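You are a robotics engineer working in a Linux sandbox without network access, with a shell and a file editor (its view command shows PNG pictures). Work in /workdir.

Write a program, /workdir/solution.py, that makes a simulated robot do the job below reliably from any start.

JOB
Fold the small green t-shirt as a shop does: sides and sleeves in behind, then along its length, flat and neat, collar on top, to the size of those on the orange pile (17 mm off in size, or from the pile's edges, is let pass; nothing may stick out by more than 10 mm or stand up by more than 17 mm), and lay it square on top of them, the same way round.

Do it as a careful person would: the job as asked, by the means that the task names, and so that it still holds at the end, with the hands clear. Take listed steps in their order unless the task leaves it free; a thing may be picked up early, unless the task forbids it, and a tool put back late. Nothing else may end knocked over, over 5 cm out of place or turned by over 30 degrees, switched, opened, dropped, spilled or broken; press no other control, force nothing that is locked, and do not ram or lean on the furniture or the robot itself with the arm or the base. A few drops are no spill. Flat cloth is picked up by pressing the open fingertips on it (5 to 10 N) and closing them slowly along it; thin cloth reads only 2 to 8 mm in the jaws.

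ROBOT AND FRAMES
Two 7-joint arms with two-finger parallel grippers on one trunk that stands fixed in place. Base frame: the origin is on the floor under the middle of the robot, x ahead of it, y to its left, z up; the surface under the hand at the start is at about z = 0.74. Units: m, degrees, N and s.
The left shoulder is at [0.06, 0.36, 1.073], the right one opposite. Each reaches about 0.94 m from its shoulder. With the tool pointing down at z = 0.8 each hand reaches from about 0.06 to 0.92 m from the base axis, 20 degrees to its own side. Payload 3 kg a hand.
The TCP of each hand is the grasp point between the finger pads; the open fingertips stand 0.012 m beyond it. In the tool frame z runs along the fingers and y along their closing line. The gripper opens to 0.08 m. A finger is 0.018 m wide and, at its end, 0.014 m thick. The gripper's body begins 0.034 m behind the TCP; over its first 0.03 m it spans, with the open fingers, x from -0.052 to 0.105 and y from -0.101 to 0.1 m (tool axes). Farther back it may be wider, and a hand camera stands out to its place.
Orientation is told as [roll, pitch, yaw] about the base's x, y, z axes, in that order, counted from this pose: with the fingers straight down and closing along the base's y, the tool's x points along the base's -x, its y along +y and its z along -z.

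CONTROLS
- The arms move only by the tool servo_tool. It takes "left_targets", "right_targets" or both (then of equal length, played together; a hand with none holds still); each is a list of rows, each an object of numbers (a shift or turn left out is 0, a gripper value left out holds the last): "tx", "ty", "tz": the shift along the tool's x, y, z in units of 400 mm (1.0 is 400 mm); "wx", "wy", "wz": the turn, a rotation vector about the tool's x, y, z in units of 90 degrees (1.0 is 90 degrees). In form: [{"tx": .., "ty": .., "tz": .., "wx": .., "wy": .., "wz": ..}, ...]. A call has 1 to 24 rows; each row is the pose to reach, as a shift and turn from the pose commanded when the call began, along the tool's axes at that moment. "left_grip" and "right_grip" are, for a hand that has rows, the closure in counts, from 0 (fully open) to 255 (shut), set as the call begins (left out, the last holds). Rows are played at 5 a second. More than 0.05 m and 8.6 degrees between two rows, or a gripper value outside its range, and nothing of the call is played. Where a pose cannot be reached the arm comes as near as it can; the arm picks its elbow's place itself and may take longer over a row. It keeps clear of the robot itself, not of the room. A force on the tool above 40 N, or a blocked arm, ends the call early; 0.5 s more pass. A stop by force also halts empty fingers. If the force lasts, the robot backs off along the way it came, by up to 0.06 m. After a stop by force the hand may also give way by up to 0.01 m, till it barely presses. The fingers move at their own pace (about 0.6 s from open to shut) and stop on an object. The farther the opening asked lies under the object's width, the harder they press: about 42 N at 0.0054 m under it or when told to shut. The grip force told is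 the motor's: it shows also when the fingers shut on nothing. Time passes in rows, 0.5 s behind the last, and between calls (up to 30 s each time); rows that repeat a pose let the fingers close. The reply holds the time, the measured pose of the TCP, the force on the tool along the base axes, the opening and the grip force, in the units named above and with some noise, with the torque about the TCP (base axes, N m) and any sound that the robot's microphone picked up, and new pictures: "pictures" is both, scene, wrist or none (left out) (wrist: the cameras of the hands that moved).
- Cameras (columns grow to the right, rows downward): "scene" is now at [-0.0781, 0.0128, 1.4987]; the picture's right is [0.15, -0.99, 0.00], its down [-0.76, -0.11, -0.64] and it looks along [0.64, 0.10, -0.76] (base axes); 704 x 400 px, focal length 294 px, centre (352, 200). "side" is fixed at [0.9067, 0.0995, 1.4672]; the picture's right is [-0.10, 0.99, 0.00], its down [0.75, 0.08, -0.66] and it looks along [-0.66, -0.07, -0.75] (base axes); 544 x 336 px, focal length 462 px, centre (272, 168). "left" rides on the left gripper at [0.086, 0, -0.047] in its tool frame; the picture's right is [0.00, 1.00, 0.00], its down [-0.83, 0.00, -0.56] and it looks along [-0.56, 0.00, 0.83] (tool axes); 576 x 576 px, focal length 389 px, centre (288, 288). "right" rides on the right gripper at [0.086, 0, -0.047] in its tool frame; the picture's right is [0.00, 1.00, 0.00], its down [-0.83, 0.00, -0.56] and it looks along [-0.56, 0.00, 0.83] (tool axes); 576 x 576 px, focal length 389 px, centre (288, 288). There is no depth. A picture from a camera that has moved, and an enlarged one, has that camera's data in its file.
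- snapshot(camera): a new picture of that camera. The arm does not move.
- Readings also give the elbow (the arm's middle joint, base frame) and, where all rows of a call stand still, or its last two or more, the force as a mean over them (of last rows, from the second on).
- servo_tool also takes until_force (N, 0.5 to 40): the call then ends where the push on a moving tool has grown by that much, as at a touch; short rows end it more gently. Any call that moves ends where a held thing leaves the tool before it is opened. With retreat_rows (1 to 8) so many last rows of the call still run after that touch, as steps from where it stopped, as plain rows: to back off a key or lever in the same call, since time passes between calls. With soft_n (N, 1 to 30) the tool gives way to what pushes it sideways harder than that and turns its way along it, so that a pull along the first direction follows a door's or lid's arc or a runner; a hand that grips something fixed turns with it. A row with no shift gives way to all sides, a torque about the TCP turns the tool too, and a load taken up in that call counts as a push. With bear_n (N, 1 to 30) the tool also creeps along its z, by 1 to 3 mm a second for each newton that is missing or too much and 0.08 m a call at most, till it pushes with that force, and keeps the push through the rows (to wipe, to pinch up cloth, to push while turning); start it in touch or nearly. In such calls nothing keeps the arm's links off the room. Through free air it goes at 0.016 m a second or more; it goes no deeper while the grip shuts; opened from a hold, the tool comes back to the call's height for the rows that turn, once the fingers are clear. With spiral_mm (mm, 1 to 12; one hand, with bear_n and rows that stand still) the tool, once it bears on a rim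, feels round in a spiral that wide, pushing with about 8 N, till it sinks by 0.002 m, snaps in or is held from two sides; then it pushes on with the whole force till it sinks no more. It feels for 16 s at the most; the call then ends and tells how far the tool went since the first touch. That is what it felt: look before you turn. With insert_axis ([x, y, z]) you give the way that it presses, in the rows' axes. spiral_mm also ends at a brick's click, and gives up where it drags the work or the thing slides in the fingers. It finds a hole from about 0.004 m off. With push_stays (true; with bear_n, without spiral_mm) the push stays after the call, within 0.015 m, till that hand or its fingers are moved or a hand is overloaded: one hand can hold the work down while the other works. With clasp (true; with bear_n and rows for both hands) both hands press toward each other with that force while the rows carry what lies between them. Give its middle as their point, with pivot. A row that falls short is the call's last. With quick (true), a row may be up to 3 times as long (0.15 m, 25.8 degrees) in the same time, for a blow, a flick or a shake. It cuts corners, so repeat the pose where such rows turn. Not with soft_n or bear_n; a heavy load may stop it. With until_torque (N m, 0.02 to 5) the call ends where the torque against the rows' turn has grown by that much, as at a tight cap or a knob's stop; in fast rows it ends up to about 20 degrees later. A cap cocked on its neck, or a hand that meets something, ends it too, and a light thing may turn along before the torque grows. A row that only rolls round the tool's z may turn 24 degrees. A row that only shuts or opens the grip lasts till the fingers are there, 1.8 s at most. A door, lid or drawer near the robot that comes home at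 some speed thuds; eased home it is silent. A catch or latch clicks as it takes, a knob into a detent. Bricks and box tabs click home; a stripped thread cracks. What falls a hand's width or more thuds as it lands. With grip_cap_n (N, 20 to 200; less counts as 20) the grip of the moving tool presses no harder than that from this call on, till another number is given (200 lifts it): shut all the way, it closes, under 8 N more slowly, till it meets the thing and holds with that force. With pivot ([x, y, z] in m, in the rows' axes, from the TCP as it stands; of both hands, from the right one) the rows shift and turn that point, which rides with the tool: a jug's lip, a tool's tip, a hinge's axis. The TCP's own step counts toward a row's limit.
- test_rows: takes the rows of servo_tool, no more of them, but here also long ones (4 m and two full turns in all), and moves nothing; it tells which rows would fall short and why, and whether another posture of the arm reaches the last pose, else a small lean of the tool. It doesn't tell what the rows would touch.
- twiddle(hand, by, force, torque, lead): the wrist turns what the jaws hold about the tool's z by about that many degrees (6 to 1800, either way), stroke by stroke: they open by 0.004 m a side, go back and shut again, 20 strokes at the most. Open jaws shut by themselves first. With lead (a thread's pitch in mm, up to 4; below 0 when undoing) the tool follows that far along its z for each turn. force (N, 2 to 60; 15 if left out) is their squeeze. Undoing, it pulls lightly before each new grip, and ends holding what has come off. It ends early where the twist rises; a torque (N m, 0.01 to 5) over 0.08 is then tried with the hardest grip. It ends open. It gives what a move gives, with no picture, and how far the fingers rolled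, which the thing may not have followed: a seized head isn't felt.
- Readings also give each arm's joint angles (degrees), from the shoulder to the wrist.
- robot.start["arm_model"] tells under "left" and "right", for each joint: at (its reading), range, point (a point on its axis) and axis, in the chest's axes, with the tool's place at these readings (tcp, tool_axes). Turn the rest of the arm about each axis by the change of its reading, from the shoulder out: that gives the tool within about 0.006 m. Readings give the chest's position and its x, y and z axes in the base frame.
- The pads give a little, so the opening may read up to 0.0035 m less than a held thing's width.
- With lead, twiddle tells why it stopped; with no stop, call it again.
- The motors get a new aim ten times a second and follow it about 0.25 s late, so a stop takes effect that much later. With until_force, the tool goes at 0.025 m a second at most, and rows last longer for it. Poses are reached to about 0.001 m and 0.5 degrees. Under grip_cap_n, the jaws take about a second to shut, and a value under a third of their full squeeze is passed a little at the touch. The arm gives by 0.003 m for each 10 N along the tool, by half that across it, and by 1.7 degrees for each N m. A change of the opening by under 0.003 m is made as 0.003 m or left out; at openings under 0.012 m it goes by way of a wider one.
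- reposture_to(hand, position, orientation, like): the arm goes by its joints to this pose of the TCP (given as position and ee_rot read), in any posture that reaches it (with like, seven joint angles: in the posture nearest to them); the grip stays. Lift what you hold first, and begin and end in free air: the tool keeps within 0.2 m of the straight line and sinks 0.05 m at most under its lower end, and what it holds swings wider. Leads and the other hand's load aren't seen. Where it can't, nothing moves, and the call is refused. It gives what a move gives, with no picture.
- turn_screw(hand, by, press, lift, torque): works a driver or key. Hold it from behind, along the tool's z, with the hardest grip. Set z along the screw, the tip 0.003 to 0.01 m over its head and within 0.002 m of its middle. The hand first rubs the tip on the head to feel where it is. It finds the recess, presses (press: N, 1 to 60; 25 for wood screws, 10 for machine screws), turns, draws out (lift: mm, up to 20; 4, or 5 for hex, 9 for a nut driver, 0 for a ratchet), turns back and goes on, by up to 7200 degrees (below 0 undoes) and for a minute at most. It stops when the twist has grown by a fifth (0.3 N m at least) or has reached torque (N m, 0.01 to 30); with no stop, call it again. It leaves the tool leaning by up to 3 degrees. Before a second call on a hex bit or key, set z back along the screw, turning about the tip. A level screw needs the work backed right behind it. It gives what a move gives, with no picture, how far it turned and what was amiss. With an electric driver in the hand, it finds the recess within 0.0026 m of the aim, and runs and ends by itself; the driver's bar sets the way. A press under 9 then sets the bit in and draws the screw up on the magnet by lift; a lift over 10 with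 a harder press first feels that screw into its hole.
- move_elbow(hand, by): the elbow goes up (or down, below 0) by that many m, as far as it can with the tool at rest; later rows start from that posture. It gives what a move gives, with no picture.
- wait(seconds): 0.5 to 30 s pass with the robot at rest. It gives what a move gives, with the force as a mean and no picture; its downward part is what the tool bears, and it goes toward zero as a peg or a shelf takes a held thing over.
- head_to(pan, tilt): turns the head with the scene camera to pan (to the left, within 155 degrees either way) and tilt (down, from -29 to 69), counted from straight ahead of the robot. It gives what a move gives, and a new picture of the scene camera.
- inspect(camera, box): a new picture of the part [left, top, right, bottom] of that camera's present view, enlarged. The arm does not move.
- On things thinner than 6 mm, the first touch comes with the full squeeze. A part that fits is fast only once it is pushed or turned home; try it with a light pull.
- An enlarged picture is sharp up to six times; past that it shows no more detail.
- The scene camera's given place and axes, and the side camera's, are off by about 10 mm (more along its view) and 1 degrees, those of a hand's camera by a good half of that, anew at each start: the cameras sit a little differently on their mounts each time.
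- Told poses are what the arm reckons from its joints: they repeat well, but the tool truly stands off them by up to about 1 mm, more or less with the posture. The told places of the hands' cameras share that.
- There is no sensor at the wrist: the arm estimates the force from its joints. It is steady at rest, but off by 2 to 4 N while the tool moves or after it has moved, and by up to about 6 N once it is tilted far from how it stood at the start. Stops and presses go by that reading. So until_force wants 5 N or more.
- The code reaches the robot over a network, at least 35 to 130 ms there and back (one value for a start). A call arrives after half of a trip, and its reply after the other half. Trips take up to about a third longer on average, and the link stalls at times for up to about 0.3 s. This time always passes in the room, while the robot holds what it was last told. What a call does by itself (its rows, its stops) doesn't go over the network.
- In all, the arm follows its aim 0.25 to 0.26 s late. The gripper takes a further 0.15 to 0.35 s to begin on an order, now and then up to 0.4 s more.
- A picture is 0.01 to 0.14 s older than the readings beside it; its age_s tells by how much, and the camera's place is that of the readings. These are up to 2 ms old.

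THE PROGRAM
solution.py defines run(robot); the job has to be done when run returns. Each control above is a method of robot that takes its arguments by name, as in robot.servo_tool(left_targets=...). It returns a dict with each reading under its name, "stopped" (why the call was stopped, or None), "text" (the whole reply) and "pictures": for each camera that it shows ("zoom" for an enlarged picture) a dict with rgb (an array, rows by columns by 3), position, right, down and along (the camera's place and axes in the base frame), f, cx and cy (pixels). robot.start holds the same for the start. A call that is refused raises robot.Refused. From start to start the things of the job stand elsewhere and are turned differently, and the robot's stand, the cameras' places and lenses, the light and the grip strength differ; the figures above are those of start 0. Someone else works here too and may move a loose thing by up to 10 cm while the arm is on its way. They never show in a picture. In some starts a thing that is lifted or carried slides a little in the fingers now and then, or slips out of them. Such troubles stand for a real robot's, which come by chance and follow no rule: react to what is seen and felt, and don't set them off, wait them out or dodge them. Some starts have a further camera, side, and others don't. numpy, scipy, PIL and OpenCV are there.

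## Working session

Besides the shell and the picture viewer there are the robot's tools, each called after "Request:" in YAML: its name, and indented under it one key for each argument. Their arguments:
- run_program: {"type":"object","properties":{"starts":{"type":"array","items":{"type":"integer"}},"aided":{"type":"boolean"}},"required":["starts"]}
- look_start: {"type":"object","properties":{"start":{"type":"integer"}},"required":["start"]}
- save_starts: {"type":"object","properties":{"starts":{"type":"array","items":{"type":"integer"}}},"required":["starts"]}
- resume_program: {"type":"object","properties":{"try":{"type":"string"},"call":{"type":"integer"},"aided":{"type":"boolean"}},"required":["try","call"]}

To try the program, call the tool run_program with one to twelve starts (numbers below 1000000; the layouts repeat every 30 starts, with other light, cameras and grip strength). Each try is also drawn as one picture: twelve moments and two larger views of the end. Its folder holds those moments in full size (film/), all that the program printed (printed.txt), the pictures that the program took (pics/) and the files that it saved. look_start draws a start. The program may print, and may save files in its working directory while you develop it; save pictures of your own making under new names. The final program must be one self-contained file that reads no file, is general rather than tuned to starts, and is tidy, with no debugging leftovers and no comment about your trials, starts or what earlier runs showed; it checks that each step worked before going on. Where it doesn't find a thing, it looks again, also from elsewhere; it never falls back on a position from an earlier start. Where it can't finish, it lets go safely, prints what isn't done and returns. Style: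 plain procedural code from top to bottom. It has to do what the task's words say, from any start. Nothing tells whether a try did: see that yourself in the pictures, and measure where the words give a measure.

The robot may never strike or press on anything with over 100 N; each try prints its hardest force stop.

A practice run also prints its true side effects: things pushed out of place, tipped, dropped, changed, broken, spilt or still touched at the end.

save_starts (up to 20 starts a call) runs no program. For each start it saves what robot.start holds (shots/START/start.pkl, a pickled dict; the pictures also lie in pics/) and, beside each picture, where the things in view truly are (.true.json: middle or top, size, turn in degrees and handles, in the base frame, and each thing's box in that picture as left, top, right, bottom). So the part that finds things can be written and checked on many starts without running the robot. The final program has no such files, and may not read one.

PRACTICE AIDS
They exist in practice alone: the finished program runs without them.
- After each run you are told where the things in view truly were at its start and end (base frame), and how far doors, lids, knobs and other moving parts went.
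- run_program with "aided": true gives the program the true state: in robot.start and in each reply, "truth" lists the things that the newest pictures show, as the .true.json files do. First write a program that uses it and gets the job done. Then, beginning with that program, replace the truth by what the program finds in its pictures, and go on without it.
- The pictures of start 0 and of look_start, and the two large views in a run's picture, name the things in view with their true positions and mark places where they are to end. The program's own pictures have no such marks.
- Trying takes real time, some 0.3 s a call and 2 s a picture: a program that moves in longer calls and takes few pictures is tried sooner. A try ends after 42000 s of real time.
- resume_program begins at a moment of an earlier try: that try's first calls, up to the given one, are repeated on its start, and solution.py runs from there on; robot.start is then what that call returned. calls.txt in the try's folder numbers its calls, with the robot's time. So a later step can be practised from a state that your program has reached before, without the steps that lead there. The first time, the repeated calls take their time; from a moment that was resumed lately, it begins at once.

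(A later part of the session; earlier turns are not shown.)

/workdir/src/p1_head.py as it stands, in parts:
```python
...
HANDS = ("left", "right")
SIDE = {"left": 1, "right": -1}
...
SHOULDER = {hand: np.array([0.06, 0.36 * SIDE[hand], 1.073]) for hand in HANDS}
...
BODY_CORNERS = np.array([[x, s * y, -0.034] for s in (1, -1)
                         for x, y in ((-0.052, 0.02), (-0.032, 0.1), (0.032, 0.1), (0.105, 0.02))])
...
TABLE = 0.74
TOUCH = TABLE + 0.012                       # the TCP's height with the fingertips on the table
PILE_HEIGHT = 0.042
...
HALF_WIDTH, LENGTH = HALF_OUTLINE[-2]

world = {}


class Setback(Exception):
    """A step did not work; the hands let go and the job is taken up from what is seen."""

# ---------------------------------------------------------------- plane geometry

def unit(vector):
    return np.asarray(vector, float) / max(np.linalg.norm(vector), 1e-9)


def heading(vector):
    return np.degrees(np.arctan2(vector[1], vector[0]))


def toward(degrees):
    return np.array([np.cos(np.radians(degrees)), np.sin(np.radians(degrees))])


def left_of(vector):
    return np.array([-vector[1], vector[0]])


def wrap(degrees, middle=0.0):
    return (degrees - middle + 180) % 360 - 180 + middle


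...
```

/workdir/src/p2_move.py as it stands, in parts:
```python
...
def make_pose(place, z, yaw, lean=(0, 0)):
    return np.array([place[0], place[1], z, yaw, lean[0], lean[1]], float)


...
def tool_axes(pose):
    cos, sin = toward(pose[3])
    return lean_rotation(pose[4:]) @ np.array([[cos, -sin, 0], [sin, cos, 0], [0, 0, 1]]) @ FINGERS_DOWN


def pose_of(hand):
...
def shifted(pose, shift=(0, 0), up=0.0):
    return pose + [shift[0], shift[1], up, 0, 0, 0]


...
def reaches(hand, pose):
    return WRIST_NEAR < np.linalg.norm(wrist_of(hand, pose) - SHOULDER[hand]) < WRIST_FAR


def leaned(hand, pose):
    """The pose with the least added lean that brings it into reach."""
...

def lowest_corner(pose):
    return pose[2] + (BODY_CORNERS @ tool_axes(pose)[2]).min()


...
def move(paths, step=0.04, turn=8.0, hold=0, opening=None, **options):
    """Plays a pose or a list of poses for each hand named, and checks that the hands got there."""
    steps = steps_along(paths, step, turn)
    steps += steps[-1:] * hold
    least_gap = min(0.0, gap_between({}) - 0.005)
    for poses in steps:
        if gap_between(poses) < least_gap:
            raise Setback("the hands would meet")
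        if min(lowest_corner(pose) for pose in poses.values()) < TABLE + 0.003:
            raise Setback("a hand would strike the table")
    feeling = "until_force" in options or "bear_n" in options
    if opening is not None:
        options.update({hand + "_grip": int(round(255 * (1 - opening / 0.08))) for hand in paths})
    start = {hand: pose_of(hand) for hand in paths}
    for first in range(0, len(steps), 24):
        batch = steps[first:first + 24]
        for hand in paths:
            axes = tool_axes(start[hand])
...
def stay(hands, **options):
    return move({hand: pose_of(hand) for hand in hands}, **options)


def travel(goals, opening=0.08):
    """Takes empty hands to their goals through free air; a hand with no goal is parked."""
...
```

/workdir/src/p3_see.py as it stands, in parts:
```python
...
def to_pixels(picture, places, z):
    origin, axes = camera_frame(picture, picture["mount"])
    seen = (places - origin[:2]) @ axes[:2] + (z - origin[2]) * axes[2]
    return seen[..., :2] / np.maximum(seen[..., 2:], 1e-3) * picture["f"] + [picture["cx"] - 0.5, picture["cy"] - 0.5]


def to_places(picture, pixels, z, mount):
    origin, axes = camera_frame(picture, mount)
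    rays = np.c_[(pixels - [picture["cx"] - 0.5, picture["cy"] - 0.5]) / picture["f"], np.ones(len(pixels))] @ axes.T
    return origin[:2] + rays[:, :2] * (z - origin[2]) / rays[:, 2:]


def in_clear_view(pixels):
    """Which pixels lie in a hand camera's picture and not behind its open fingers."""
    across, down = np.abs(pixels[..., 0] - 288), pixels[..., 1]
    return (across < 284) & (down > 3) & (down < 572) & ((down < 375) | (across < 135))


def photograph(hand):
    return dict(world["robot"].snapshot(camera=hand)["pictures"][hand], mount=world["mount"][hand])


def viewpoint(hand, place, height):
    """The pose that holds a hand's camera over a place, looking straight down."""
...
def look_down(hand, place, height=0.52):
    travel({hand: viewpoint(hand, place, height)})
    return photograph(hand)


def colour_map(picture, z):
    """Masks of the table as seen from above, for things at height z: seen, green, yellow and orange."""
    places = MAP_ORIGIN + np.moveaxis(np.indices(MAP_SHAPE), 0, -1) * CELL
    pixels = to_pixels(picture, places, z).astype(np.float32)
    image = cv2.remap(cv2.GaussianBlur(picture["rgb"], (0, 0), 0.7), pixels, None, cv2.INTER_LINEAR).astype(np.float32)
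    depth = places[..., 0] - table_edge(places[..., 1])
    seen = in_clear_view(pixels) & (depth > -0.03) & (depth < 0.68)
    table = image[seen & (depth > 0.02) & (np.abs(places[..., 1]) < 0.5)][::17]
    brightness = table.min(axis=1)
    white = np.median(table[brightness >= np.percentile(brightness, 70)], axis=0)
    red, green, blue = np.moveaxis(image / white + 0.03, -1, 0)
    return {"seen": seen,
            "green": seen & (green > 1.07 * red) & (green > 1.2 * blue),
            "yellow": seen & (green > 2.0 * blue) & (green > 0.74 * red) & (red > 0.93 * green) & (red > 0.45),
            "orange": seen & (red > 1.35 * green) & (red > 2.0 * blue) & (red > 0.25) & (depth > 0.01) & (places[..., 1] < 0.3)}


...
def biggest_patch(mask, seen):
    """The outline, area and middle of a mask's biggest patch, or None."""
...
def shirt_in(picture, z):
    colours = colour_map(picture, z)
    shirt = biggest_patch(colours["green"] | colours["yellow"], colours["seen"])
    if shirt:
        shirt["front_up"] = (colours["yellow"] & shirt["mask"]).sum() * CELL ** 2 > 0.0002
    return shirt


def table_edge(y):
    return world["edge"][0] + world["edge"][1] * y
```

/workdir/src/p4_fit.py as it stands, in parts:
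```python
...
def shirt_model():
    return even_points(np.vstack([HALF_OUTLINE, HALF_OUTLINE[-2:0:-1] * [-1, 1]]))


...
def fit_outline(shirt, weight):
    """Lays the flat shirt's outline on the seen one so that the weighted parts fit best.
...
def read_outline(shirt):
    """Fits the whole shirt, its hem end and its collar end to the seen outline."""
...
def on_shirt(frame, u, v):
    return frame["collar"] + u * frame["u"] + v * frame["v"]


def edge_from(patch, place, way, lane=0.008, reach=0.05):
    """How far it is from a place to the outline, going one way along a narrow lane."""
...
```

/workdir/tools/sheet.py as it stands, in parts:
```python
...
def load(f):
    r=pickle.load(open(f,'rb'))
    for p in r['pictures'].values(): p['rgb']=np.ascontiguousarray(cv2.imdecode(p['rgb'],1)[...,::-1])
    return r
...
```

View /workdir/view/a.png

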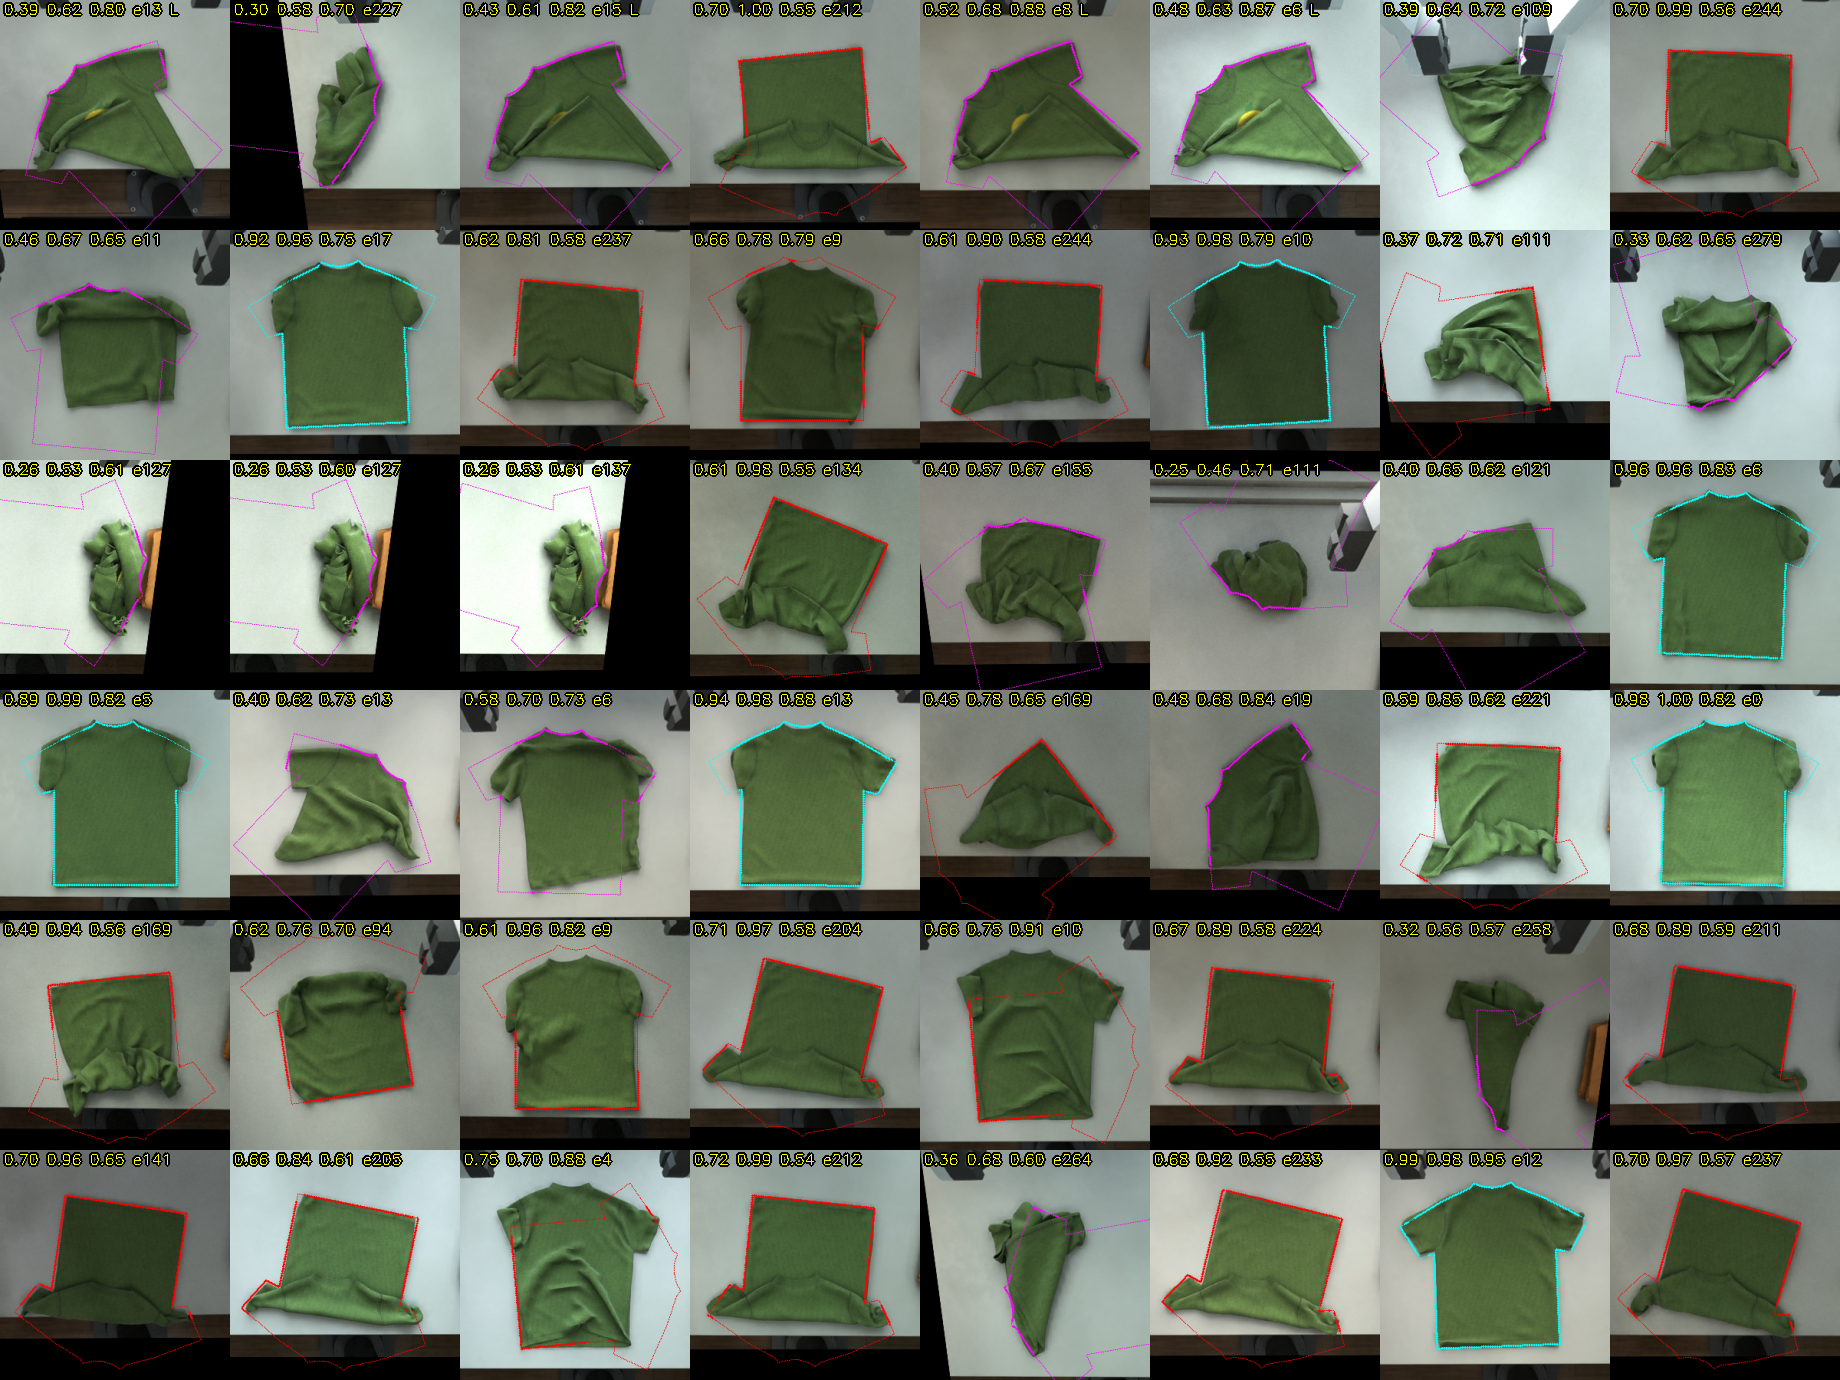

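```bash
cd /workdir; python - <<'E'
s=open('src/p2_move.py').read()
s=s.replace('''def lowest_corner(pose):
    return pose[2] + (BODY_CORNERS @ tool_axes(pose)[2]).min()
''','''def headroom(pose):
    """How far the gripper's body and camera stay above the table and the pile."""
    corners = pose[:3] + BODY_CORNERS @ tool_axes(pose).T
    floor = TABLE
    if world["pile"]:
        floor = floor + PILE_HEIGHT * (np.abs(in_pile_axes(world["pile"], corners[:, :2])) < world["pile"]["size"] / 2).all(axis=1)
    return (corners[:, 2] - floor).min()
''').replace('''        if min(lowest_corner(pose) for pose in poses.values()) < TABLE + 0.003:
            raise Setback("a hand would strike the table")''','''        if min(headroom(pose) for pose in poses.values()) < least_room:
            raise Setback("a hand would strike the table or the pile")''').replace('''    for poses in steps:
        if gap''','''    least_room = min(0.002, *(headroom(pose_of(hand)) - 0.002 for hand in paths))
    for poses in steps:
        if gap''')
open('src/p2_move.py','w').write(s)
s=open('src/p3_see.py').read()
s=s.replace("(red > 0.25)","(red > 0.55)")
s+='''def edge_profiles(picture, offsets):
    """The steepness of the brightness on lines across the table's near edge, and the pixels on those lines."""
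    ys = np.arange(-0.42, 0.42, 0.01)[:, None]
    pixels = to_pixels(picture, np.stack(np.broadcast_arrays(table_edge(ys) + offsets, ys), axis=-1), TABLE)
    grey = map_coordinates(picture["rgb"].min(axis=2).astype(float), [pixels[..., 1], pixels[..., 0]], order=1, mode="nearest")
    return gaussian_filter1d(grey, 4, axis=1, order=1) * in_clear_view(pixels), pixels


def edge_ends(picture):
    """Two pixels far apart on the table's near edge, or None if it does not show well."""
    steepness, pixels = edge_profiles(picture, np.arange(-0.04, 0.04, 0.0005))
    clear = steepness.max(axis=1) > max(1.5, 0.45 * steepness.max())
    found = pixels[np.arange(len(pixels)), steepness.argmax(axis=1)][clear]
    if len(found) < 12:
        return None
    line = cv2.fitLine(found.astype(np.float32), cv2.DIST_L1, 0, 0.01, 0.01).ravel()
    found = found[np.abs((found - line[2:]) @ left_of(line[:2])) < 1.2]
    if len(found) < 12:
        return None
    line = cv2.fitLine(found.astype(np.float32), cv2.DIST_L2, 0, 0.01, 0.01).ravel()
    return line[2:] + np.outer((found[[0, -1]] - line[2:]) @ line[:2], line[:2])


def survey_table():
    """Finds the table's near edge, and from several views of it how the left camera sits on its mount."""
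    def view_from(x, z, yaw, lean):
        y = 0.36 - np.sqrt(max(0.46 ** 2 - (x - 0.06) ** 2, 0.15 ** 2))
        travel({"left": leaned("left", make_pose((x, y), z, yaw, -lean * toward(yaw)))})
        return photograph("left")

    offsets = np.arange(0.17, 0.7, 0.001)
    for x in (0.55, 0.45, 0.65):
        world["edge"] = (0.0, 0.0)
        picture = view_from(x, 1.15, 0, 30)
        world["edge"] = (offsets[np.clip(edge_profiles(picture, offsets)[0], -4, 4).sum(axis=0).argmax()], 0.0)
        if edge_ends(picture) is not None:
            break
    else:
        raise Setback("the table's edge is not to be seen")
    pictures = [picture] + [view_from(world["edge"][0] + ahead, z, yaw, lean) for ahead, z, yaw, lean in (
        (0.08, 0.95, 0, 34), (0.10, 1.1, -50, 20), (0.22, 1.1, -90, 20), (0.05, 1.1, -130, 20),
        (0.08, 0.93, -180, 10), (0.28, 1.1, -180, 15))]
    views = [(picture, ends) for picture in pictures if (ends := edge_ends(picture)) is not None]

    def misfits(guess):
        places = np.vstack([to_places(picture, ends, TABLE, guess[:6]) for picture, ends in views])
        return np.r_[(places[:, 0] - guess[6] - guess[7] * places[:, 1]) / 0.0006, guess[:3] / 0.006, guess[3:6] / 0.012]

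    best = least_squares(misfits, np.r_[np.zeros(6), world["edge"]], loss="soft_l1", f_scale=2.0, x_scale=0.01).x
    world["mount"]["left"], world["edge"] = best[:6], best[6:]
    trace("survey", len(views), best, misfits(best)[:-6])


def search(what, recognise, hands, guess, height):
    """Looks for a thing from above, where it is expected and then elsewhere, until it is seen whole and from close to plumb."""
    for hand, place in [(hands[0], guess)] + [(hand, (x, 0.3 * SIDE[hand])) for x in (0.55, 0.8) for hand in hands]:
        for _ in range(3):
            found = recognise(look_down(hand, place, height))
            if not found:
                break
            if found["whole"] and np.linalg.norm(found["middle"] - place) < 0.1:
                return found
            place = found["middle"]
        if found:
            return found
    raise Setback(f"the {what} is not to be seen")


def find_shirt(guess, z=TABLE + 0.005, height=0.52):
    return search("green shirt", lambda picture: shirt_in(picture, z), HANDS, guess, height)


'''
open('src/p3_see.py','w').write(s)
E
cat > src/p5_grip.py <<'E'
# ---------------------------------------------------------------- taking hold of cloth and putting it down

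def pinch_pose(hand, place, way, yaw_wanted, scoop=0.0):
    """The pose that pinches at a place, closing as nearly along a way as the arm's reach allows, and what that costs."""
    best, least = None, np.inf
    for twist in sorted(range(-90, 91, 15), key=abs):
        for yaw in heading(way) + twist + np.array([-450, -270, -90, 90, 270]):
            for lean in sorted(range(-32, 33, 4), key=abs):
                cost = abs(twist) + abs(lean) + 0.1 * abs(yaw - yaw_wanted)
                if cost < least and -195 < yaw * SIDE[hand] < 45:
                    pose = make_pose(place, TOUCH + 0.004, yaw, lean * toward(yaw) - scoop * toward(heading(way) + twist))
                    if reaches(hand, pose) and reaches(hand, shifted(pose, up=0.06)) and headroom(pose) > 0.005:
                        best, least = pose, cost
    return best, least


def pinch(poses, opening, least_width, floor=TABLE):
    """Presses the open fingertips on the cloth and shuts them; each hand has to get least_width of it."""
    if any(pose is None for pose in poses.values()):
        raise Setback("the cloth lies out of reach")
    at_height = lambda z: {hand: make_pose(pose, floor + z, pose[3], pose[4:]) for hand, pose in poses.items()}
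    holding = [hand for hand in HANDS if hand not in poses and holds(hand)]
    if holding:
        move(at_height(0.14), step=0.08, turn=18, opening=opening, quick=True)
        move(at_height(0.07))
    else:
        travel(at_height(0.07), opening)
    move(at_height(0.02), step=0.01, until_force=10)
    stay(poses, hold=2, bear_n=7)
    stay(poses, opening=0, bear_n=7)
    widths = [world["reading"][hand + "_grip_width"] for hand in poses]
    trace("pinch", widths)
    if min(widths) < least_width:
        stay(poses, opening=opening)
        move({hand: shifted(pose_of(hand), up=0.07) for hand in poses})
        raise Missed("the fingers caught too little cloth")


def holds(hand):
    return 0.001 < world["reading"][hand + "_grip_width"] < 0.014 and world["reading"][hand + "_grasp_force"] > 5


def carry(paths, step=0.045, **options):
    move({hand: [leaned(hand, pose) for pose in path] for hand, path in paths.items()}, step=step, **options)
    if not all(holds(hand) for hand in paths):
        raise Setback("the cloth slipped out of the fingers")


def let_go(hands, wipe, opening=0.02):
    """Opens the fingers a little and wipes them off the cloth, which leaves the pinched spot flat."""
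    stay(hands, opening=opening)
    move({hand: [leaned(hand, shifted(pose_of(hand), wipe, up)) for up in (0, 0.08)] for hand in hands}, step=0.03)


def pinch_pair(spots, opening, least_width, scoop=0.0, floor=TABLE):
    """Pinches two spots, each a place and a closing way, with the hands side by side."""
    spots = sorted(spots, key=lambda spot: -spot[0][1])
    line = heading(spots[0][0] - spots[1][0]) - 90
    pinch({hand: pinch_pose(hand, *spot, line - 90 * SIDE[hand], scoop)[0] for hand, spot in zip(HANDS, spots)},
          opening, least_width, floor)
    return pair_grasp()


def pair_grasp():
    """How the two hands hold the cloth: their middle, span, the way they face and their yaws counted from that."""
    left, right = pose_of("left"), pose_of("right")
    facing = heading(left - right) - 90
    return {"middle": (left + right)[:2] / 2, "span": np.linalg.norm((left - right)[:2]), "facing": facing,
            "left": left[3] - facing, "right": right[3] - facing}


def carry_pair(grasp, waypoints, **options):
    """Carries with both hands through waypoints, each the hands' middle, their height and the way they face."""
    carry({hand: [make_pose(middle + SIDE[hand] * grasp["span"] / 2 * toward(facing + 90), z, facing + grasp[hand])
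                  for middle, z, facing in waypoints] for hand in HANDS}, **options)


def laying_path(end, way, length, drag, floor, facing, last=0.019):
    """Waypoints that bring hanging cloth down along a way so that it lies straight, with the hands at end."""
    return [(end - back * way, floor + up, facing) for back, up in (
        (length + drag, length + 0.04), (length + drag - 0.01, length - 0.02), (0.095, last + 0.04), (0.035, last + 0.006), (0, last))]


def put_down_and_clear():
    """Lowers whatever is still held onto the table, lets it go and raises the hands."""
    holding = [hand for hand in HANDS if holds(hand)]
    try:
        if holding and max(pose_of(hand)[2] for hand in holding) > TABLE + 0.06:
            shift = work_middle() - np.mean([pose_of(hand)[:2] for hand in holding], axis=0)
            move({hand: [leaned(hand, make_pose(pose_of(hand)[:2] + shift, z, pose_of(hand)[3]))
                         for z in (max(pose_of(hand)[2], TABLE + 0.15), TABLE + 0.07)] for hand in holding})
    except Setback as setback:
        print(f"While putting the shirt down: {setback}.")
    for clearing in (lambda: stay(HANDS, opening=0.04), lambda: travel({})):
        try:
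            clearing()
        except Setback as setback:
            print(f"While clearing the hands: {setback}.")


E
cat > src/p6_spread.py <<'E'
# ---------------------------------------------------------------- spreading the shirt out

def work_line():
    """Where the spread shirt's hem is to lie: near the robot, with the sleeves clear of the pile."""
    y = max(0.05, pile_corners(world["pile"])[:, 1].max() + 0.275)
    return np.array([max(0.385, table_edge(y) + 0.02), y])


def work_middle():
    return work_line() + [0.17, 0]


def lay_toward_robot(grasp, length, drag, farthest, wipe):
    """Lifts what both hands hold till it hangs and lays it out towards the robot."""
    end, way = work_line() + [0.03, 0], np.array([-1.0, 0])
    path = laying_path(end, way, min(length, farthest - end[0]), drag, TABLE, 0)
    top = TABLE + length + 0.05
    over = (grasp["middle"] + path[0][0]) / 2
    rise = [(grasp["middle"], max(TABLE + 0.1, pose_of("left")[2]), grasp["facing"]), (over, top, 0), (path[0][0], top, 0)]
    carry_pair(grasp, rise, hold=2)
    carry_pair(grasp, [(path[0][0], TABLE + length - 0.01, 0)] + path[1:])
    let_go(HANDS, wipe * way)


def farthest_hem():
    """How far out a hem may lie for both hands to pinch its corners with upright fingers."""
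    return 0.06 + np.sqrt(0.765 ** 2 - (0.21 + work_line()[1]) ** 2)


def shake_out(shirt, choice):
    """Hangs the shirt from one tip, takes its lowest end with the other hand and lays it down stretched between them."""
    spokes = shirt["points"] - shirt["middle"]
    length = np.linalg.norm(spokes, axis=1)
    tips = np.flatnonzero(length == np.max([np.roll(length, k) for k in range(-20, 21)], axis=0))
    tips = sorted(tips, key=lambda tip: 0.3 * spokes[tip, 1] - length[tip])
    poses = [pinch_pose("right", shirt["points"][tip] - 0.014 * unit(spokes[tip]), unit(spokes[tip]), 0)[0] for tip in tips
             if shirt["points"][tip, 0] > table_edge(shirt["points"][tip, 1]) + 0.02]
    poses = [pose for pose in poses if pose is not None]
    if not poses:
        return drag_to_middle(shirt)
    hold_by_tip_and_tail(poses[choice % len(poses)])


def drag_to_middle(shirt):
    hand = "left" if shirt["middle"][1] > 0 else "right"
    nearest = shirt["points"][np.linalg.norm(shirt["points"] - work_middle(), axis=1).argmin()]
    way = unit(nearest - shirt["middle"])
    pinch({hand: pinch_pose(hand, nearest - 0.02 * way, way, 0)[0]}, 0.05, 0.001)
    carry({hand: [shifted(pose_of(hand), up=0.1), make_pose(work_middle(), TABLE + 0.4, pose_of(hand)[3]),
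                  make_pose(work_middle(), TABLE + 0.07, pose_of(hand)[3])]})
    let_go([hand], (0, 0), 0.05)


def hold_by_tip_and_tail(tip):
    pinch({"right": tip}, 0.04, 0.001)
    x, y = work_line() + [0.12, 0]
    y = min(y + 0.12, np.sqrt(0.8 ** 2 - (x - 0.06) ** 2) - 0.36)
    carry({"right": [shifted(pose_of("right"), up=0.1)] + [make_pose((x, y + aside), TABLE + up, 0) for aside, up in (
        (-0.15, 0.3), (0, 0.53), (-0.03, 0.40), (-0.37, 0.21))]})
    move({"left": viewpoint("left", (x, y + 0.03), 0.36)}, step=0.08, turn=18, quick=True)
    tail = shirt_in(photograph("left"), TABLE + 0.008)
    if not tail:
        raise Setback("the hanging end of the shirt is not to be seen")
    end = tail["points"][tail["points"][:, 1].argmax()]
    way = unit(end - tail["points"][np.linalg.norm(tail["points"] - end, axis=1) < 0.05].mean(axis=0))
    trace("tail", end, way)
    pinch({"left": pinch_pose("left", end - 0.012 * way, way, 0)[0]}, 0.04, 0.001)
    grasp = dict(pair_grasp(), span=0.36)
    grasp["right"] = 0.0
    carry_pair(grasp, [(work_middle(), TABLE + 0.36, 0)])
    carry_pair(dict(grasp, span=0.54), [(work_middle(), TABLE + 0.36, 0)], step=0.005, until_force=5)
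    grasp = pair_grasp()
    trace("span", grasp["span"])
    lay_toward_robot(dict(grasp, span=grasp["span"] - 0.01), 0.31, 0.05, farthest_hem(), 0.02)


def hold_by_shoulders(shirt, frame):
    spots = []
    for side in (1, -1):
        way = unit(0.4 * side * frame["u"] - frame["v"])
        place = on_shirt(frame, 0.12 * side, 0.05)
        spots.append((place + (edge_from(shirt, place, way) - 0.014) * way, way))
    lay_toward_robot(pinch_pair(spots, 0.04, 0.0022), 0.38, 0.04, farthest_hem(), 0.035)


def hem_corner(shirt, frame, side, half_width=HALF_WIDTH):
    """The seen corner of the hem on one side."""
    inside = on_shirt(frame, side * (half_width - 0.022), LENGTH - 0.022)
    return inside + sum(way * edge_from(shirt, inside, way) for way in (side * frame["u"], frame["v"]))


def hold_by_hem(shirt, frame):
    spots = [(hem_corner(shirt, frame, side) - 0.015 * side * frame["u"] - 0.014 * frame["v"], frame["v"]) for side in (1, -1)]
    lay_toward_robot(pinch_pair(spots, 0.04, 0.0022, scoop=3), 0.40, 0.045, 0.9, 0.04)


def spread_out():
    """Works the shirt open till it lies flat and face down with its hem towards the robot."""
    last, shakes = None, 0
    for _ in range(14):
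        shirt = find_shirt(work_middle() + [0.04, 0])
        body, hem, top = read_outline(shirt)
        flat = body["score"] > 0.85 and body["v"][0] < -0.95
        trace("look", last, body["score"], hem["score"], top["score"], shirt["front_up"], shirt["area"])
        if flat and not shirt["front_up"]:
            return
        try:
            if flat:
                last = "ends"
                side = np.sign(body["u"][1])
                corner = hem_corner(shirt, body, side) - 0.014 * (side * body["u"] + body["v"])
                hold_by_tip_and_tail(pinch_pose("right", corner, side * body["u"], 0)[0])
            elif hem["score"] > 0.8 and (last != "hem" or body["score"] > 0.7):
                last = "hem"
                hold_by_hem(shirt, hem)
            elif top["score"] > 0.75 and last != "shoulders":
                last = "shoulders"
                hold_by_shoulders(shirt, top)
            else:
                last, shakes = "ends", shakes + 1
                shake_out(shirt, (shakes - 1) // 2)
        except Setback as setback:
            print(f"Spreading the shirt: {setback}.")
            last = None if isinstance(setback, Missed) else last
            put_down_and_clear()
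    raise Setback("the shirt would not lie flat")


E
cat > src/p7_fold.py <<'E'
# ---------------------------------------------------------------- folding

def arc(start, end, end_z, height, yaw):
    return [make_pose(start + (end - start) * (1 - np.cos(angle)) / 2,
                      TOUCH + 0.005 + (end_z - TOUCH - 0.005) * angle / np.pi + height * np.sin(angle), yaw)
            for angle in np.linspace(0, np.pi, 9)[1:]]


def face_down_frame(shirt, weight):
    """The shirt's axes with u towards the robot's left."""
    frame = fit_outline(shirt, weight)
    if frame["score"] < 0.6 or frame["v"][0] > -0.85:
        raise Setback("the shirt no longer lies straight")
    return dict(frame, u=frame["u"] * np.sign(frame["u"][1]))


def fold_side(side, other_done):
    """Takes the sleeve's end and the hem's corner of one side (+1 is the left) and folds that side onto the back."""
    shirt = find_shirt(work_line() + [0.21, 0])
    u, v = shirt_model()[0].T
    frame = face_down_frame(shirt, 1.0 * ((np.abs(u) < 0.135) | (v > 0.2)) * ((u * side > -0.07) | (not other_done)))
    outward, width = side * frame["u"], world["pile"]["size"][1] - 0.003
    across, along = (shirt["points"] - frame["collar"]) @ outward, (shirt["points"] - frame["collar"]) @ frame["v"]
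    sleeve = (along > 0.095) & (along < 0.15) & (across > 0.12)
    if not sleeve.any():
        raise Setback("a sleeve is not where it was expected")
    sleeve_v = np.clip(along[sleeve][across[sleeve].argmax()] + 0.012, 0.115, 0.14)
    sleeve_u = np.median(across[sleeve & (np.abs(along - sleeve_v) < 0.008)]) - 0.014
    corner = hem_corner(shirt, frame, side) - frame["collar"]
    takes = [(sleeve_u, sleeve_v, width, 0.768), (corner @ outward - 0.014, corner @ frame["v"] - 0.018, width - TAPER, 0.763)]
    places, ends = [], []
    for (u, v, wanted, z), allowance in zip(takes, FOLD_ALLOWANCE):
        line = wanted / 2
        if other_done:
            line = wanted - edge_from(shirt, on_shirt(frame, 0, min(v, LENGTH - 0.04)), -outward, reach=0.15)
        places.append(on_shirt(frame, side * u, v))
        ends.append((on_shirt(frame, side * (2 * line - u + allowance), v), z + 0.004 * other_done * (v < 0.2)))
        trace("fold", side, u, v, line)
    plans = []
    for hands in (HANDS, HANDS[::-1]):
        poses, costs = zip(*(pinch_pose(hand, place, outward, 0) for hand, place in zip(hands, places)))
        strain = sum(np.linalg.norm(leaned(hand, make_pose(*end, 0))[4:]) for hand, end in zip(hands, ends))
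        plans.append((sum(costs) + 0.7 * strain + 3 * (SIDE[hands[0]] != side), dict(zip(hands, poses))))
    poses = min(plans, key=lambda plan: plan[0])[1]
    pinch(poses, 0.04, 0.0015)
    carry({hand: arc(place, *end, 0.42 * np.linalg.norm(end[0] - place), poses[hand][3])
           for hand, place, end in zip(poses, places, ends)}, step=0.035)
    let_go(HANDS, -0.035 * outward)


def side_line(patch, start, way, outward, distances):
    """A straight line through the outline beside a run of places: a point on it and its way."""
    places = [start + distance * way for distance in distances]
    edge = np.array([place + outward * edge_from(patch, place, outward, reach=0.16) for place in places])
    line = cv2.fitLine(edge.astype(np.float32), cv2.DIST_L2, 0, 0.01, 0.01).ravel().astype(float)
    return line[2:], line[:2] * np.sign(line[:2] @ way)


def read_strip():
    """Measures the shirt with both sides folded in: its axes and its width at the shoulders, the middle and the hem."""
    strip = find_shirt(work_line() + [0.21, 0], TABLE + 0.008)
    down = np.linalg.eigh(np.cov(np.argwhere(strip["mask"]).T))[1][:, 1]
    down *= -np.sign(down[0])
    aside = -left_of(down)
    along = (strip["points"] - strip["middle"]) @ down
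    collar = strip["middle"] + along.min() * down
    edges = np.array([[edge_from(strip, collar + v * down, side * aside, reach=0.16) for side in (1, -1)] for v in (0.07, 0.13, 0.22, 0.3, 0.39)])
    trace("strip", edges.sum(axis=1), np.ptp(along), down)
    return strip, {"collar": collar, "u": aside, "v": down}, edges.sum(axis=1)


def fold_length():
    """Takes the hem's two corners and lays them on the shoulders."""
    strip, frame, widths = read_strip()
    corners = [hem_corner(strip, frame, side, widths[-1] / 2) for side in (1, -1)]
    middle = np.mean(corners, axis=0)
    spots = [(corner + unit(middle - corner) * min(0.014, np.linalg.norm(middle - corner) - 0.069) - 0.016 * frame["v"], frame["v"])
             for corner in corners]
    grasp = pinch_pair(spots, 0.052, 0.003, scoop=8)
    hem = (grasp["middle"] - frame["collar"]) @ frame["v"]
    pull = max(0.0, frame["collar"][0] - 0.82) * frame["v"]
    end = on_shirt(frame, 0, 2 * world["pile"]["size"][0] - hem + LENGTH_ALLOWANCE) + pull
    facing = heading(-frame["v"])
    path = [(grasp["middle"] + pull, TOUCH + 0.02, facing)] + [(pose[:2], pose[2], facing) for pose in arc(grasp["middle"] + pull, end, 0.778, 0.14, 0)[1:]]
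    carry_pair(grasp, path, step=0.04)
    let_go(HANDS, -0.035 * frame["v"])
    return frame["collar"] + pull + 0.11 * frame["v"], -frame["v"]


def read_packet(guess, way, floor=TABLE):
    """Measures the folded shirt whose collar points about that way: middle, way, size and the two corners of its fold."""
    patch = find_shirt(guess, floor + 0.012, 0.44)
    box = cv2.boxPoints(cv2.minAreaRect((patch["points"] * 1000).astype(np.float32))) / 1000
    way = max((unit(box[k] - box[k - 1]) for k in range(4)), key=lambda side: side @ way)
    aside = left_of(way)
    fold, fold_way = side_line(patch, patch["middle"], aside, -way, np.arange(-0.06, 0.061, 0.015))
    sides = [side_line(patch, fold, way, side * aside, np.arange(0.025, 0.11, 0.015)) for side in (1, -1)]
    corners = [fold + fold_way * ((place - fold) @ left_of(run)) / (fold_way @ left_of(run)) for place, run in sides]
    size = np.ptp(patch["points"] @ np.array([way, aside]).T, axis=0)
    trace("packet", box.mean(axis=0), heading(way), size, corners)
    return dict(patch, middle=box.mean(axis=0), way=way, size=size, corners=corners)


def turn_packet(packet):
    """Presses the open fingers on the packet and slides it round till its collar points the other way from the pile's."""
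    turn = wrap(180 * (world["pile"]["way"][0] > 0) - heading(packet["way"]), -90)
    y = max(work_line()[1], 0.11)
    goal = np.array([max(0.5, table_edge(y) + 0.135), y])
    if abs(turn) < 20:
        return packet
    start = make_pose(packet["middle"] - 0.01 * packet["way"], TABLE + 0.08, heading(packet["way"]))
    travel({"left": start})
    move({"left": shifted(start, up=-0.055)}, step=0.01, until_force=8)
    stay(["left"], hold=3, bear_n=6)
    move({"left": make_pose(goal, pose_of("left")[2], start[3] + 1.04 * turn)}, turn=7, bear_n=6)
    move({"left": shifted(pose_of("left"), up=0.08)}, step=0.03)
    return read_packet(goal, toward(heading(packet["way"]) + turn))


E
cat > src/p8_pile.py <<'E'
# ---------------------------------------------------------------- the pile

def in_pile_axes(pile, places):
    return (places - pile["middle"]) @ np.array([pile["way"], left_of(pile["way"])]).T


def pile_corners(pile):
    return pile["middle"] + np.array([[1, 1], [1, -1], [-1, -1], [-1, 1]]) * pile["size"] / 2 @ np.array([pile["way"], left_of(pile["way"])])


def pile_in(picture, covered):
    """The pile's middle, size (length, width) and the way its collar points."""
    colours = colour_map(picture, TABLE + PILE_HEIGHT - 0.006)
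    patch = biggest_patch(colours["orange"] | covered * (colours["green"] | colours["yellow"]), colours["seen"])
    if not patch or not 0.02 < patch["area"] < 0.075:
        return None
    box = cv2.boxPoints(cv2.minAreaRect((patch["points"] * 1000).astype(np.float32))) / 1000
    middle, way = box.mean(axis=0), unit(max(box[1] - box[0], box[2] - box[1], key=np.linalg.norm))
    if (world["pile"]["way"] if world["pile"] else middle - patch["middle"]) @ way < 0:
        way = -way
    size = np.ptp(box @ np.array([way, left_of(way)]).T, axis=0)
    trace("pile", middle, heading(way), size, (middle - patch["middle"]) @ way, patch["whole"])
    return {"middle": middle, "way": way, "size": world["pile"]["size"] if world["pile"] else size, "whole": patch["whole"]}


def find_pile(hands=HANDS[::-1], covered=False):
    guess = world["pile"]["middle"] if world["pile"] else (0.6, -0.33)
    world["pile"] = search("orange pile", lambda picture: pile_in(picture, covered), hands, guess, 0.5)
    return world["pile"]


def pushed(pile, side, slant, turn, length):
    """Where a push on one side (its inward way in degrees from the collar's) takes the pile, step by step."""
    steps, middle = [pile], pile["middle"]
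    for part in np.arange(0.5, 6) / 6:
        middle = middle + length / 6 * toward(heading(pile["way"]) + side + slant + part * turn)
        steps.append(dict(pile, middle=middle, way=toward(heading(pile["way"]) + (part + 1 / 12) * turn)))
    return steps


def pushing_pose(pile, side, gap=0.0):
    inward = toward(heading(pile["way"]) + side)
    half = pile["size"][int(side % 180 != 0)] / 2
    return make_pose(pile["middle"] - (half + 0.012 + gap) * inward, TABLE + 0.019, wrap(heading(inward) + 180, 40), 30 * inward)


def slide_pile(cost, good_enough, covered):
    """Pushes the pile along the table with the right hand's open fingers till its cost is small enough."""
    for _ in range(4):
        expected = world["pile"]
        pile = find_pile(covered=covered)
        if not world["pushed"] and np.linalg.norm(pile["middle"] - expected["middle"]) > 0.025:
            world["home"] = pile
        if cost(pile) < good_enough:
            return
        plans = [(side, pushed(pile, side, slant, bend * length, length), 0.05 * length + 0.0002 * abs(slant))
                 for side in (90, -90, 0, 180) for slant in (-15, 0, 15)
                 for bend in np.arange(-150, 151, 30) for length in np.arange(0.02, 0.36, 0.015)]
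        plans.sort(key=lambda plan: cost(plan[1][-1]) + plan[2])
        for side, steps, _ in plans:
            path = [pushing_pose(pile, side, 0.025)] + [pushing_pose(step, side) for step in steps]
            on_table = all((corners[:, 0] > table_edge(corners[:, 1]) + 0.005).all() for corners in map(pile_corners, steps))
            if on_table and all(reaches("right", pose) and -118 < pose[3] < 195 for pose in path):
                break
        if cost(steps[-1]) > cost(pile) - 0.005:
            break
        trace("push", side, steps[-1]["middle"], heading(steps[-1]["way"]), cost(steps[-1]))
        travel({"right": shifted(path[0], up=0.22)})
        again = pile_in(photograph("right"), covered)
        if again and again["whole"] and np.linalg.norm(again["middle"] - pile["middle"]) > 0.025:
            continue
        move({"right": shifted(path[0], up=0.08)})
        if move({"right": path[0]}, step=0.01, until_force=10)["stopped"]:
            move({"right": shifted(path[0], up=0.1)})
            continue
        world.update(pushed=True, pile=None)
        try:
            move({"right": path[1:]}, step=0.012, turn=3)
        finally:
            world["pile"] = steps[-1]
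        back = pushing_pose(steps[-1], side, 0.03)
        move({"right": [back, shifted(back, up=0.1)]}, step=0.02)
    else:
        pile = find_pile(covered=covered)
    if cost(pile) > 2 * good_enough:
        raise Setback("the pile would not slide to its place")


def fetch_pile(packet):
    """Slides the pile to where the left hand reaches over all of it."""
    def cost(pile):
        corners = pile_corners(pile)
        stretch = np.sort(np.linalg.norm(corners - SHOULDER["left"][:2], axis=1))
        far_left = np.linalg.norm(corners[0 if pile["way"][0] > 0 else 2] - SHOULDER["left"][:2])
        return max(0, far_left - 0.84) + 2 * max(0, corners[:, 1].max() + 0.07 - packet["points"][:, 1].min())

    slide_pile(cost, 0.025, False)


def return_pile(covered):
    home = world["home"]
    if world["pushed"]:
        slide_pile(lambda pile: np.linalg.norm(pile["middle"] - home["middle"]) + 0.0008 * abs(wrap(heading(pile["way"]) - heading(home["way"]))),
                   0.022, covered)


def lay_on_pile(packet, pile):
    """Takes the face-down packet by the corners of its fold and lays it on the pile, which turns it front up."""
    middle = np.mean(packet["corners"], axis=0)
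    spots = [(corner + 0.015 * unit(middle - corner) + 0.014 * packet["way"], -packet["way"]) for corner in packet["corners"]]
    grasp = pinch_pair(spots, 0.045, 0.004)
    top, length = TABLE + PILE_HEIGHT, pile["size"][0]
    facing = wrap(heading(pile["way"]) * 2) / 2
    end = pile["middle"] - (length / 2 - RELEASE_INSET) * pile["way"]
    path = laying_path(end, -pile["way"], length - 0.02, 0.005, top, facing, last=0.03)
    carry_pair(grasp, [(grasp["middle"] + 0.03 * packet["way"], TABLE + 0.12, grasp["facing"]),
                       (grasp["middle"] + 0.1 * packet["way"], top + length + 0.03, grasp["facing"])], step=0.035)
    grasp["span"] += 0.004
    carry_pair(grasp, [(path[0][0], top + length + 0.03, facing)], step=0.035, hold=4)
    carry_pair(grasp, path[1:], step=0.025)
    let_go(HANDS, -0.04 * pile["way"], 0.03)


E
cat > src/p9_main.py <<'E'
# ---------------------------------------------------------------- the job

def persist(step, *arguments):
    """Does a step, and does it again from a new look where the fingers missed the cloth."""
    for _ in range(2):
        try:
            return step(*arguments)
        except Missed as missed:
            print(f"Trying again: {missed}.")
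    return step(*arguments)


def fold_and_lay():
    spread_out()
    persist(fold_side, 1, False)
    persist(fold_side, -1, True)
    packet = turn_packet(read_packet(*persist(fold_length)))
    fetch_pile(packet)
    pile = find_pile(HANDS)
    persist(lambda: lay_on_pile(read_packet(packet["middle"], packet["way"]), pile))
    laid = read_packet(pile["middle"], pile["way"], TABLE + PILE_HEIGHT)
    trace("laid", in_pile_axes(pile, laid["points"]).min(0), in_pile_axes(pile, laid["points"]).max(0))
    return_pile(True)


def run(robot):
    world.update(robot=robot, reading=robot.start, pile=None, pushed=False, mount={hand: np.zeros(6) for hand in HANDS})
    try:
        survey_table()
        world["home"] = find_pile()
        fold_and_lay()
    except Setback as setback:
        print(f"Not done: {setback}.")
    put_down_and_clear()
E
python - <<'E'
s=open('/workdir/src/p1_head.py').read()
s=s.replace('''world = {}
''','''TAPER = 0.016                               # the hem end is folded this much narrower, to hide it under the front
FOLD_ALLOWANCE = (0.022, 0.020)             # cloth taken up by a side fold and its pinch, at the sleeve and at the hem
LENGTH_ALLOWANCE = 0.005
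RELEASE_INSET = 0.03

world = {}
''').replace('''

# ---------------------------------------------------------------- plane''','''

class Missed(Setback):
    """A pinch caught too little, and the cloth still lies as it did."""


# ---------------------------------------------------------------- plane''')
open('/workdir/src/p1_head.py','w').write(s)
E
cat > dev/tail.py <<'E'


# ================= development wrapper =================
import time as _time, pickle as _pickle, os as _os, builtins as _b, traceback as _tb
_D={'n':0,'t0':_time.time()}
def _fmt(a):
    if isinstance(a,(float,np.floating)): return '%.4g'%a if abs(a)>=1 else ('%.4f'%a).rstrip('0')
    if isinstance(a,(list,tuple,np.ndarray)): return '['+','.join(_fmt(x) for x in a)+']'
    return str(a)
def _log(*a):
    with open('log.txt','a') as f: _b.print(*[_fmt(x) for x in a],file=f)
def trace(*a): _log('#',_D['n'],*a)
def print(*a): _log('# PRINT',_D['n'],*a)
def startno(): return int(_os.getcwd().split('start')[-1].split('_')[0])
class _Proxy:
    def __init__(s,r): s.r=r; s.start=r.start; s.Refused=r.Refused
    def __getattr__(s,name):
        def call(**kw):
            if name=='servo_tool' and _D.get('watch') and any(holds(h) for h in HANDS): kw.setdefault('pictures',_D['watch'])
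            r=getattr(s.r,name)(**kw); _D['n']+=1
            import sys; f=sys._getframe(1); who=[]
            while f and len(who)<5: who.append(f.f_code.co_name); f=f.f_back
            q=r if 'left_position' in r else world['reading']
            _log('[%d]'%_D['n'],'t=%s w=%.0f'%(q['time'],_time.time()-_D['t0']),'<'.join(w for w in who if w not in('move','call','<lambda>')),*([f"{h[0]}:{_fmt(q[h+'_position'])}{_fmt(np.round(q[h+'_ee_rot']))} F{_fmt(np.round(q[h+'_ft_force']))} w{q[h+'_grip_width']}" for h in HANDS] if name!='snapshot' else []),'STOP '+str(r['stopped'])[:100] if r.get('stopped') else '')
            for ln in r['text'].split('\n'):
                if not ln.startswith(('time:','left_','right_','chest','head pan','taken')) and 'allow a turn' not in ln and ln.strip(): _log('    TXT',ln[:250])
            if 'left_joint angles' in r: _log('    q',np.round(r['left_joint angles']),np.round(r['right_joint angles']))
            for t in r.get('truth') or []:
                if 'green' in t['name']: _log('    T green',t['own_corners'],'neck',t['neck'],'top',t['top_z'],'corners',np.array(t['corners'])[:,:2])
                elif 'orange' in t['name'] and name=='snapshot': _log('    T orange',t['centre'],t['yaw']+90)
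            if r.get('pictures'):
                out={k:(v if k!='pictures' else {c:{a:(b if a!='rgb' else cv2.imencode('.jpg',b[...,::-1],[1,97])[1]) for a,b in p.items()} for c,p in v.items()}) for k,v in r.items()}
                out['world']={k:v for k,v in world.items() if k!='robot'}; out['who']=who
                _pickle.dump(out,open('r%03d.pkl'%_D['n'],'wb'))
            return r
        return call
def resume_from(robot,path,n):
    world.update(_pickle.load(open('/workdir/runs/%s/r%03d.pkl'%(path,n),'rb'))['world'],robot=robot); _D['n']=n
    world['reading']=robot.wait(seconds=0.5)
_run=run
def run(robot):
    try: (experiment if 'experiment' in globals() else _run)(_Proxy(robot))
    except Exception: _log('# EXC',_tb.format_exc())
    _log('# END')
E
cat > build.sh <<'E'
#!/bin/bash
cd /workdir; cat src/p[1-9]_*.py dev/tail.py "$@" > solution.py; python -m pyflakes solution.py 2>/dev/null | head; python -c "import ast;ast.parse(open('solution.py').read())"; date
E
chmod +x build.sh; cat > dev/x1.py <<'E'
def experiment(robot):
    world.update(robot=robot, reading=robot.start, pile=None, pushed=False, mount={hand: np.zeros(6) for hand in HANDS})
    survey_table()
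    world["home"] = find_pile()
    s=find_shirt(work_middle())
    fetch_pile({'points':np.array([[0.5,max(work_line()[1],0.11)-0.095]])})
    find_pile(HANDS)
    return_pile(False)
    put_down_and_clear()
E
./build.sh dev/x1.py
```

```text
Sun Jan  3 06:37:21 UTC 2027
```

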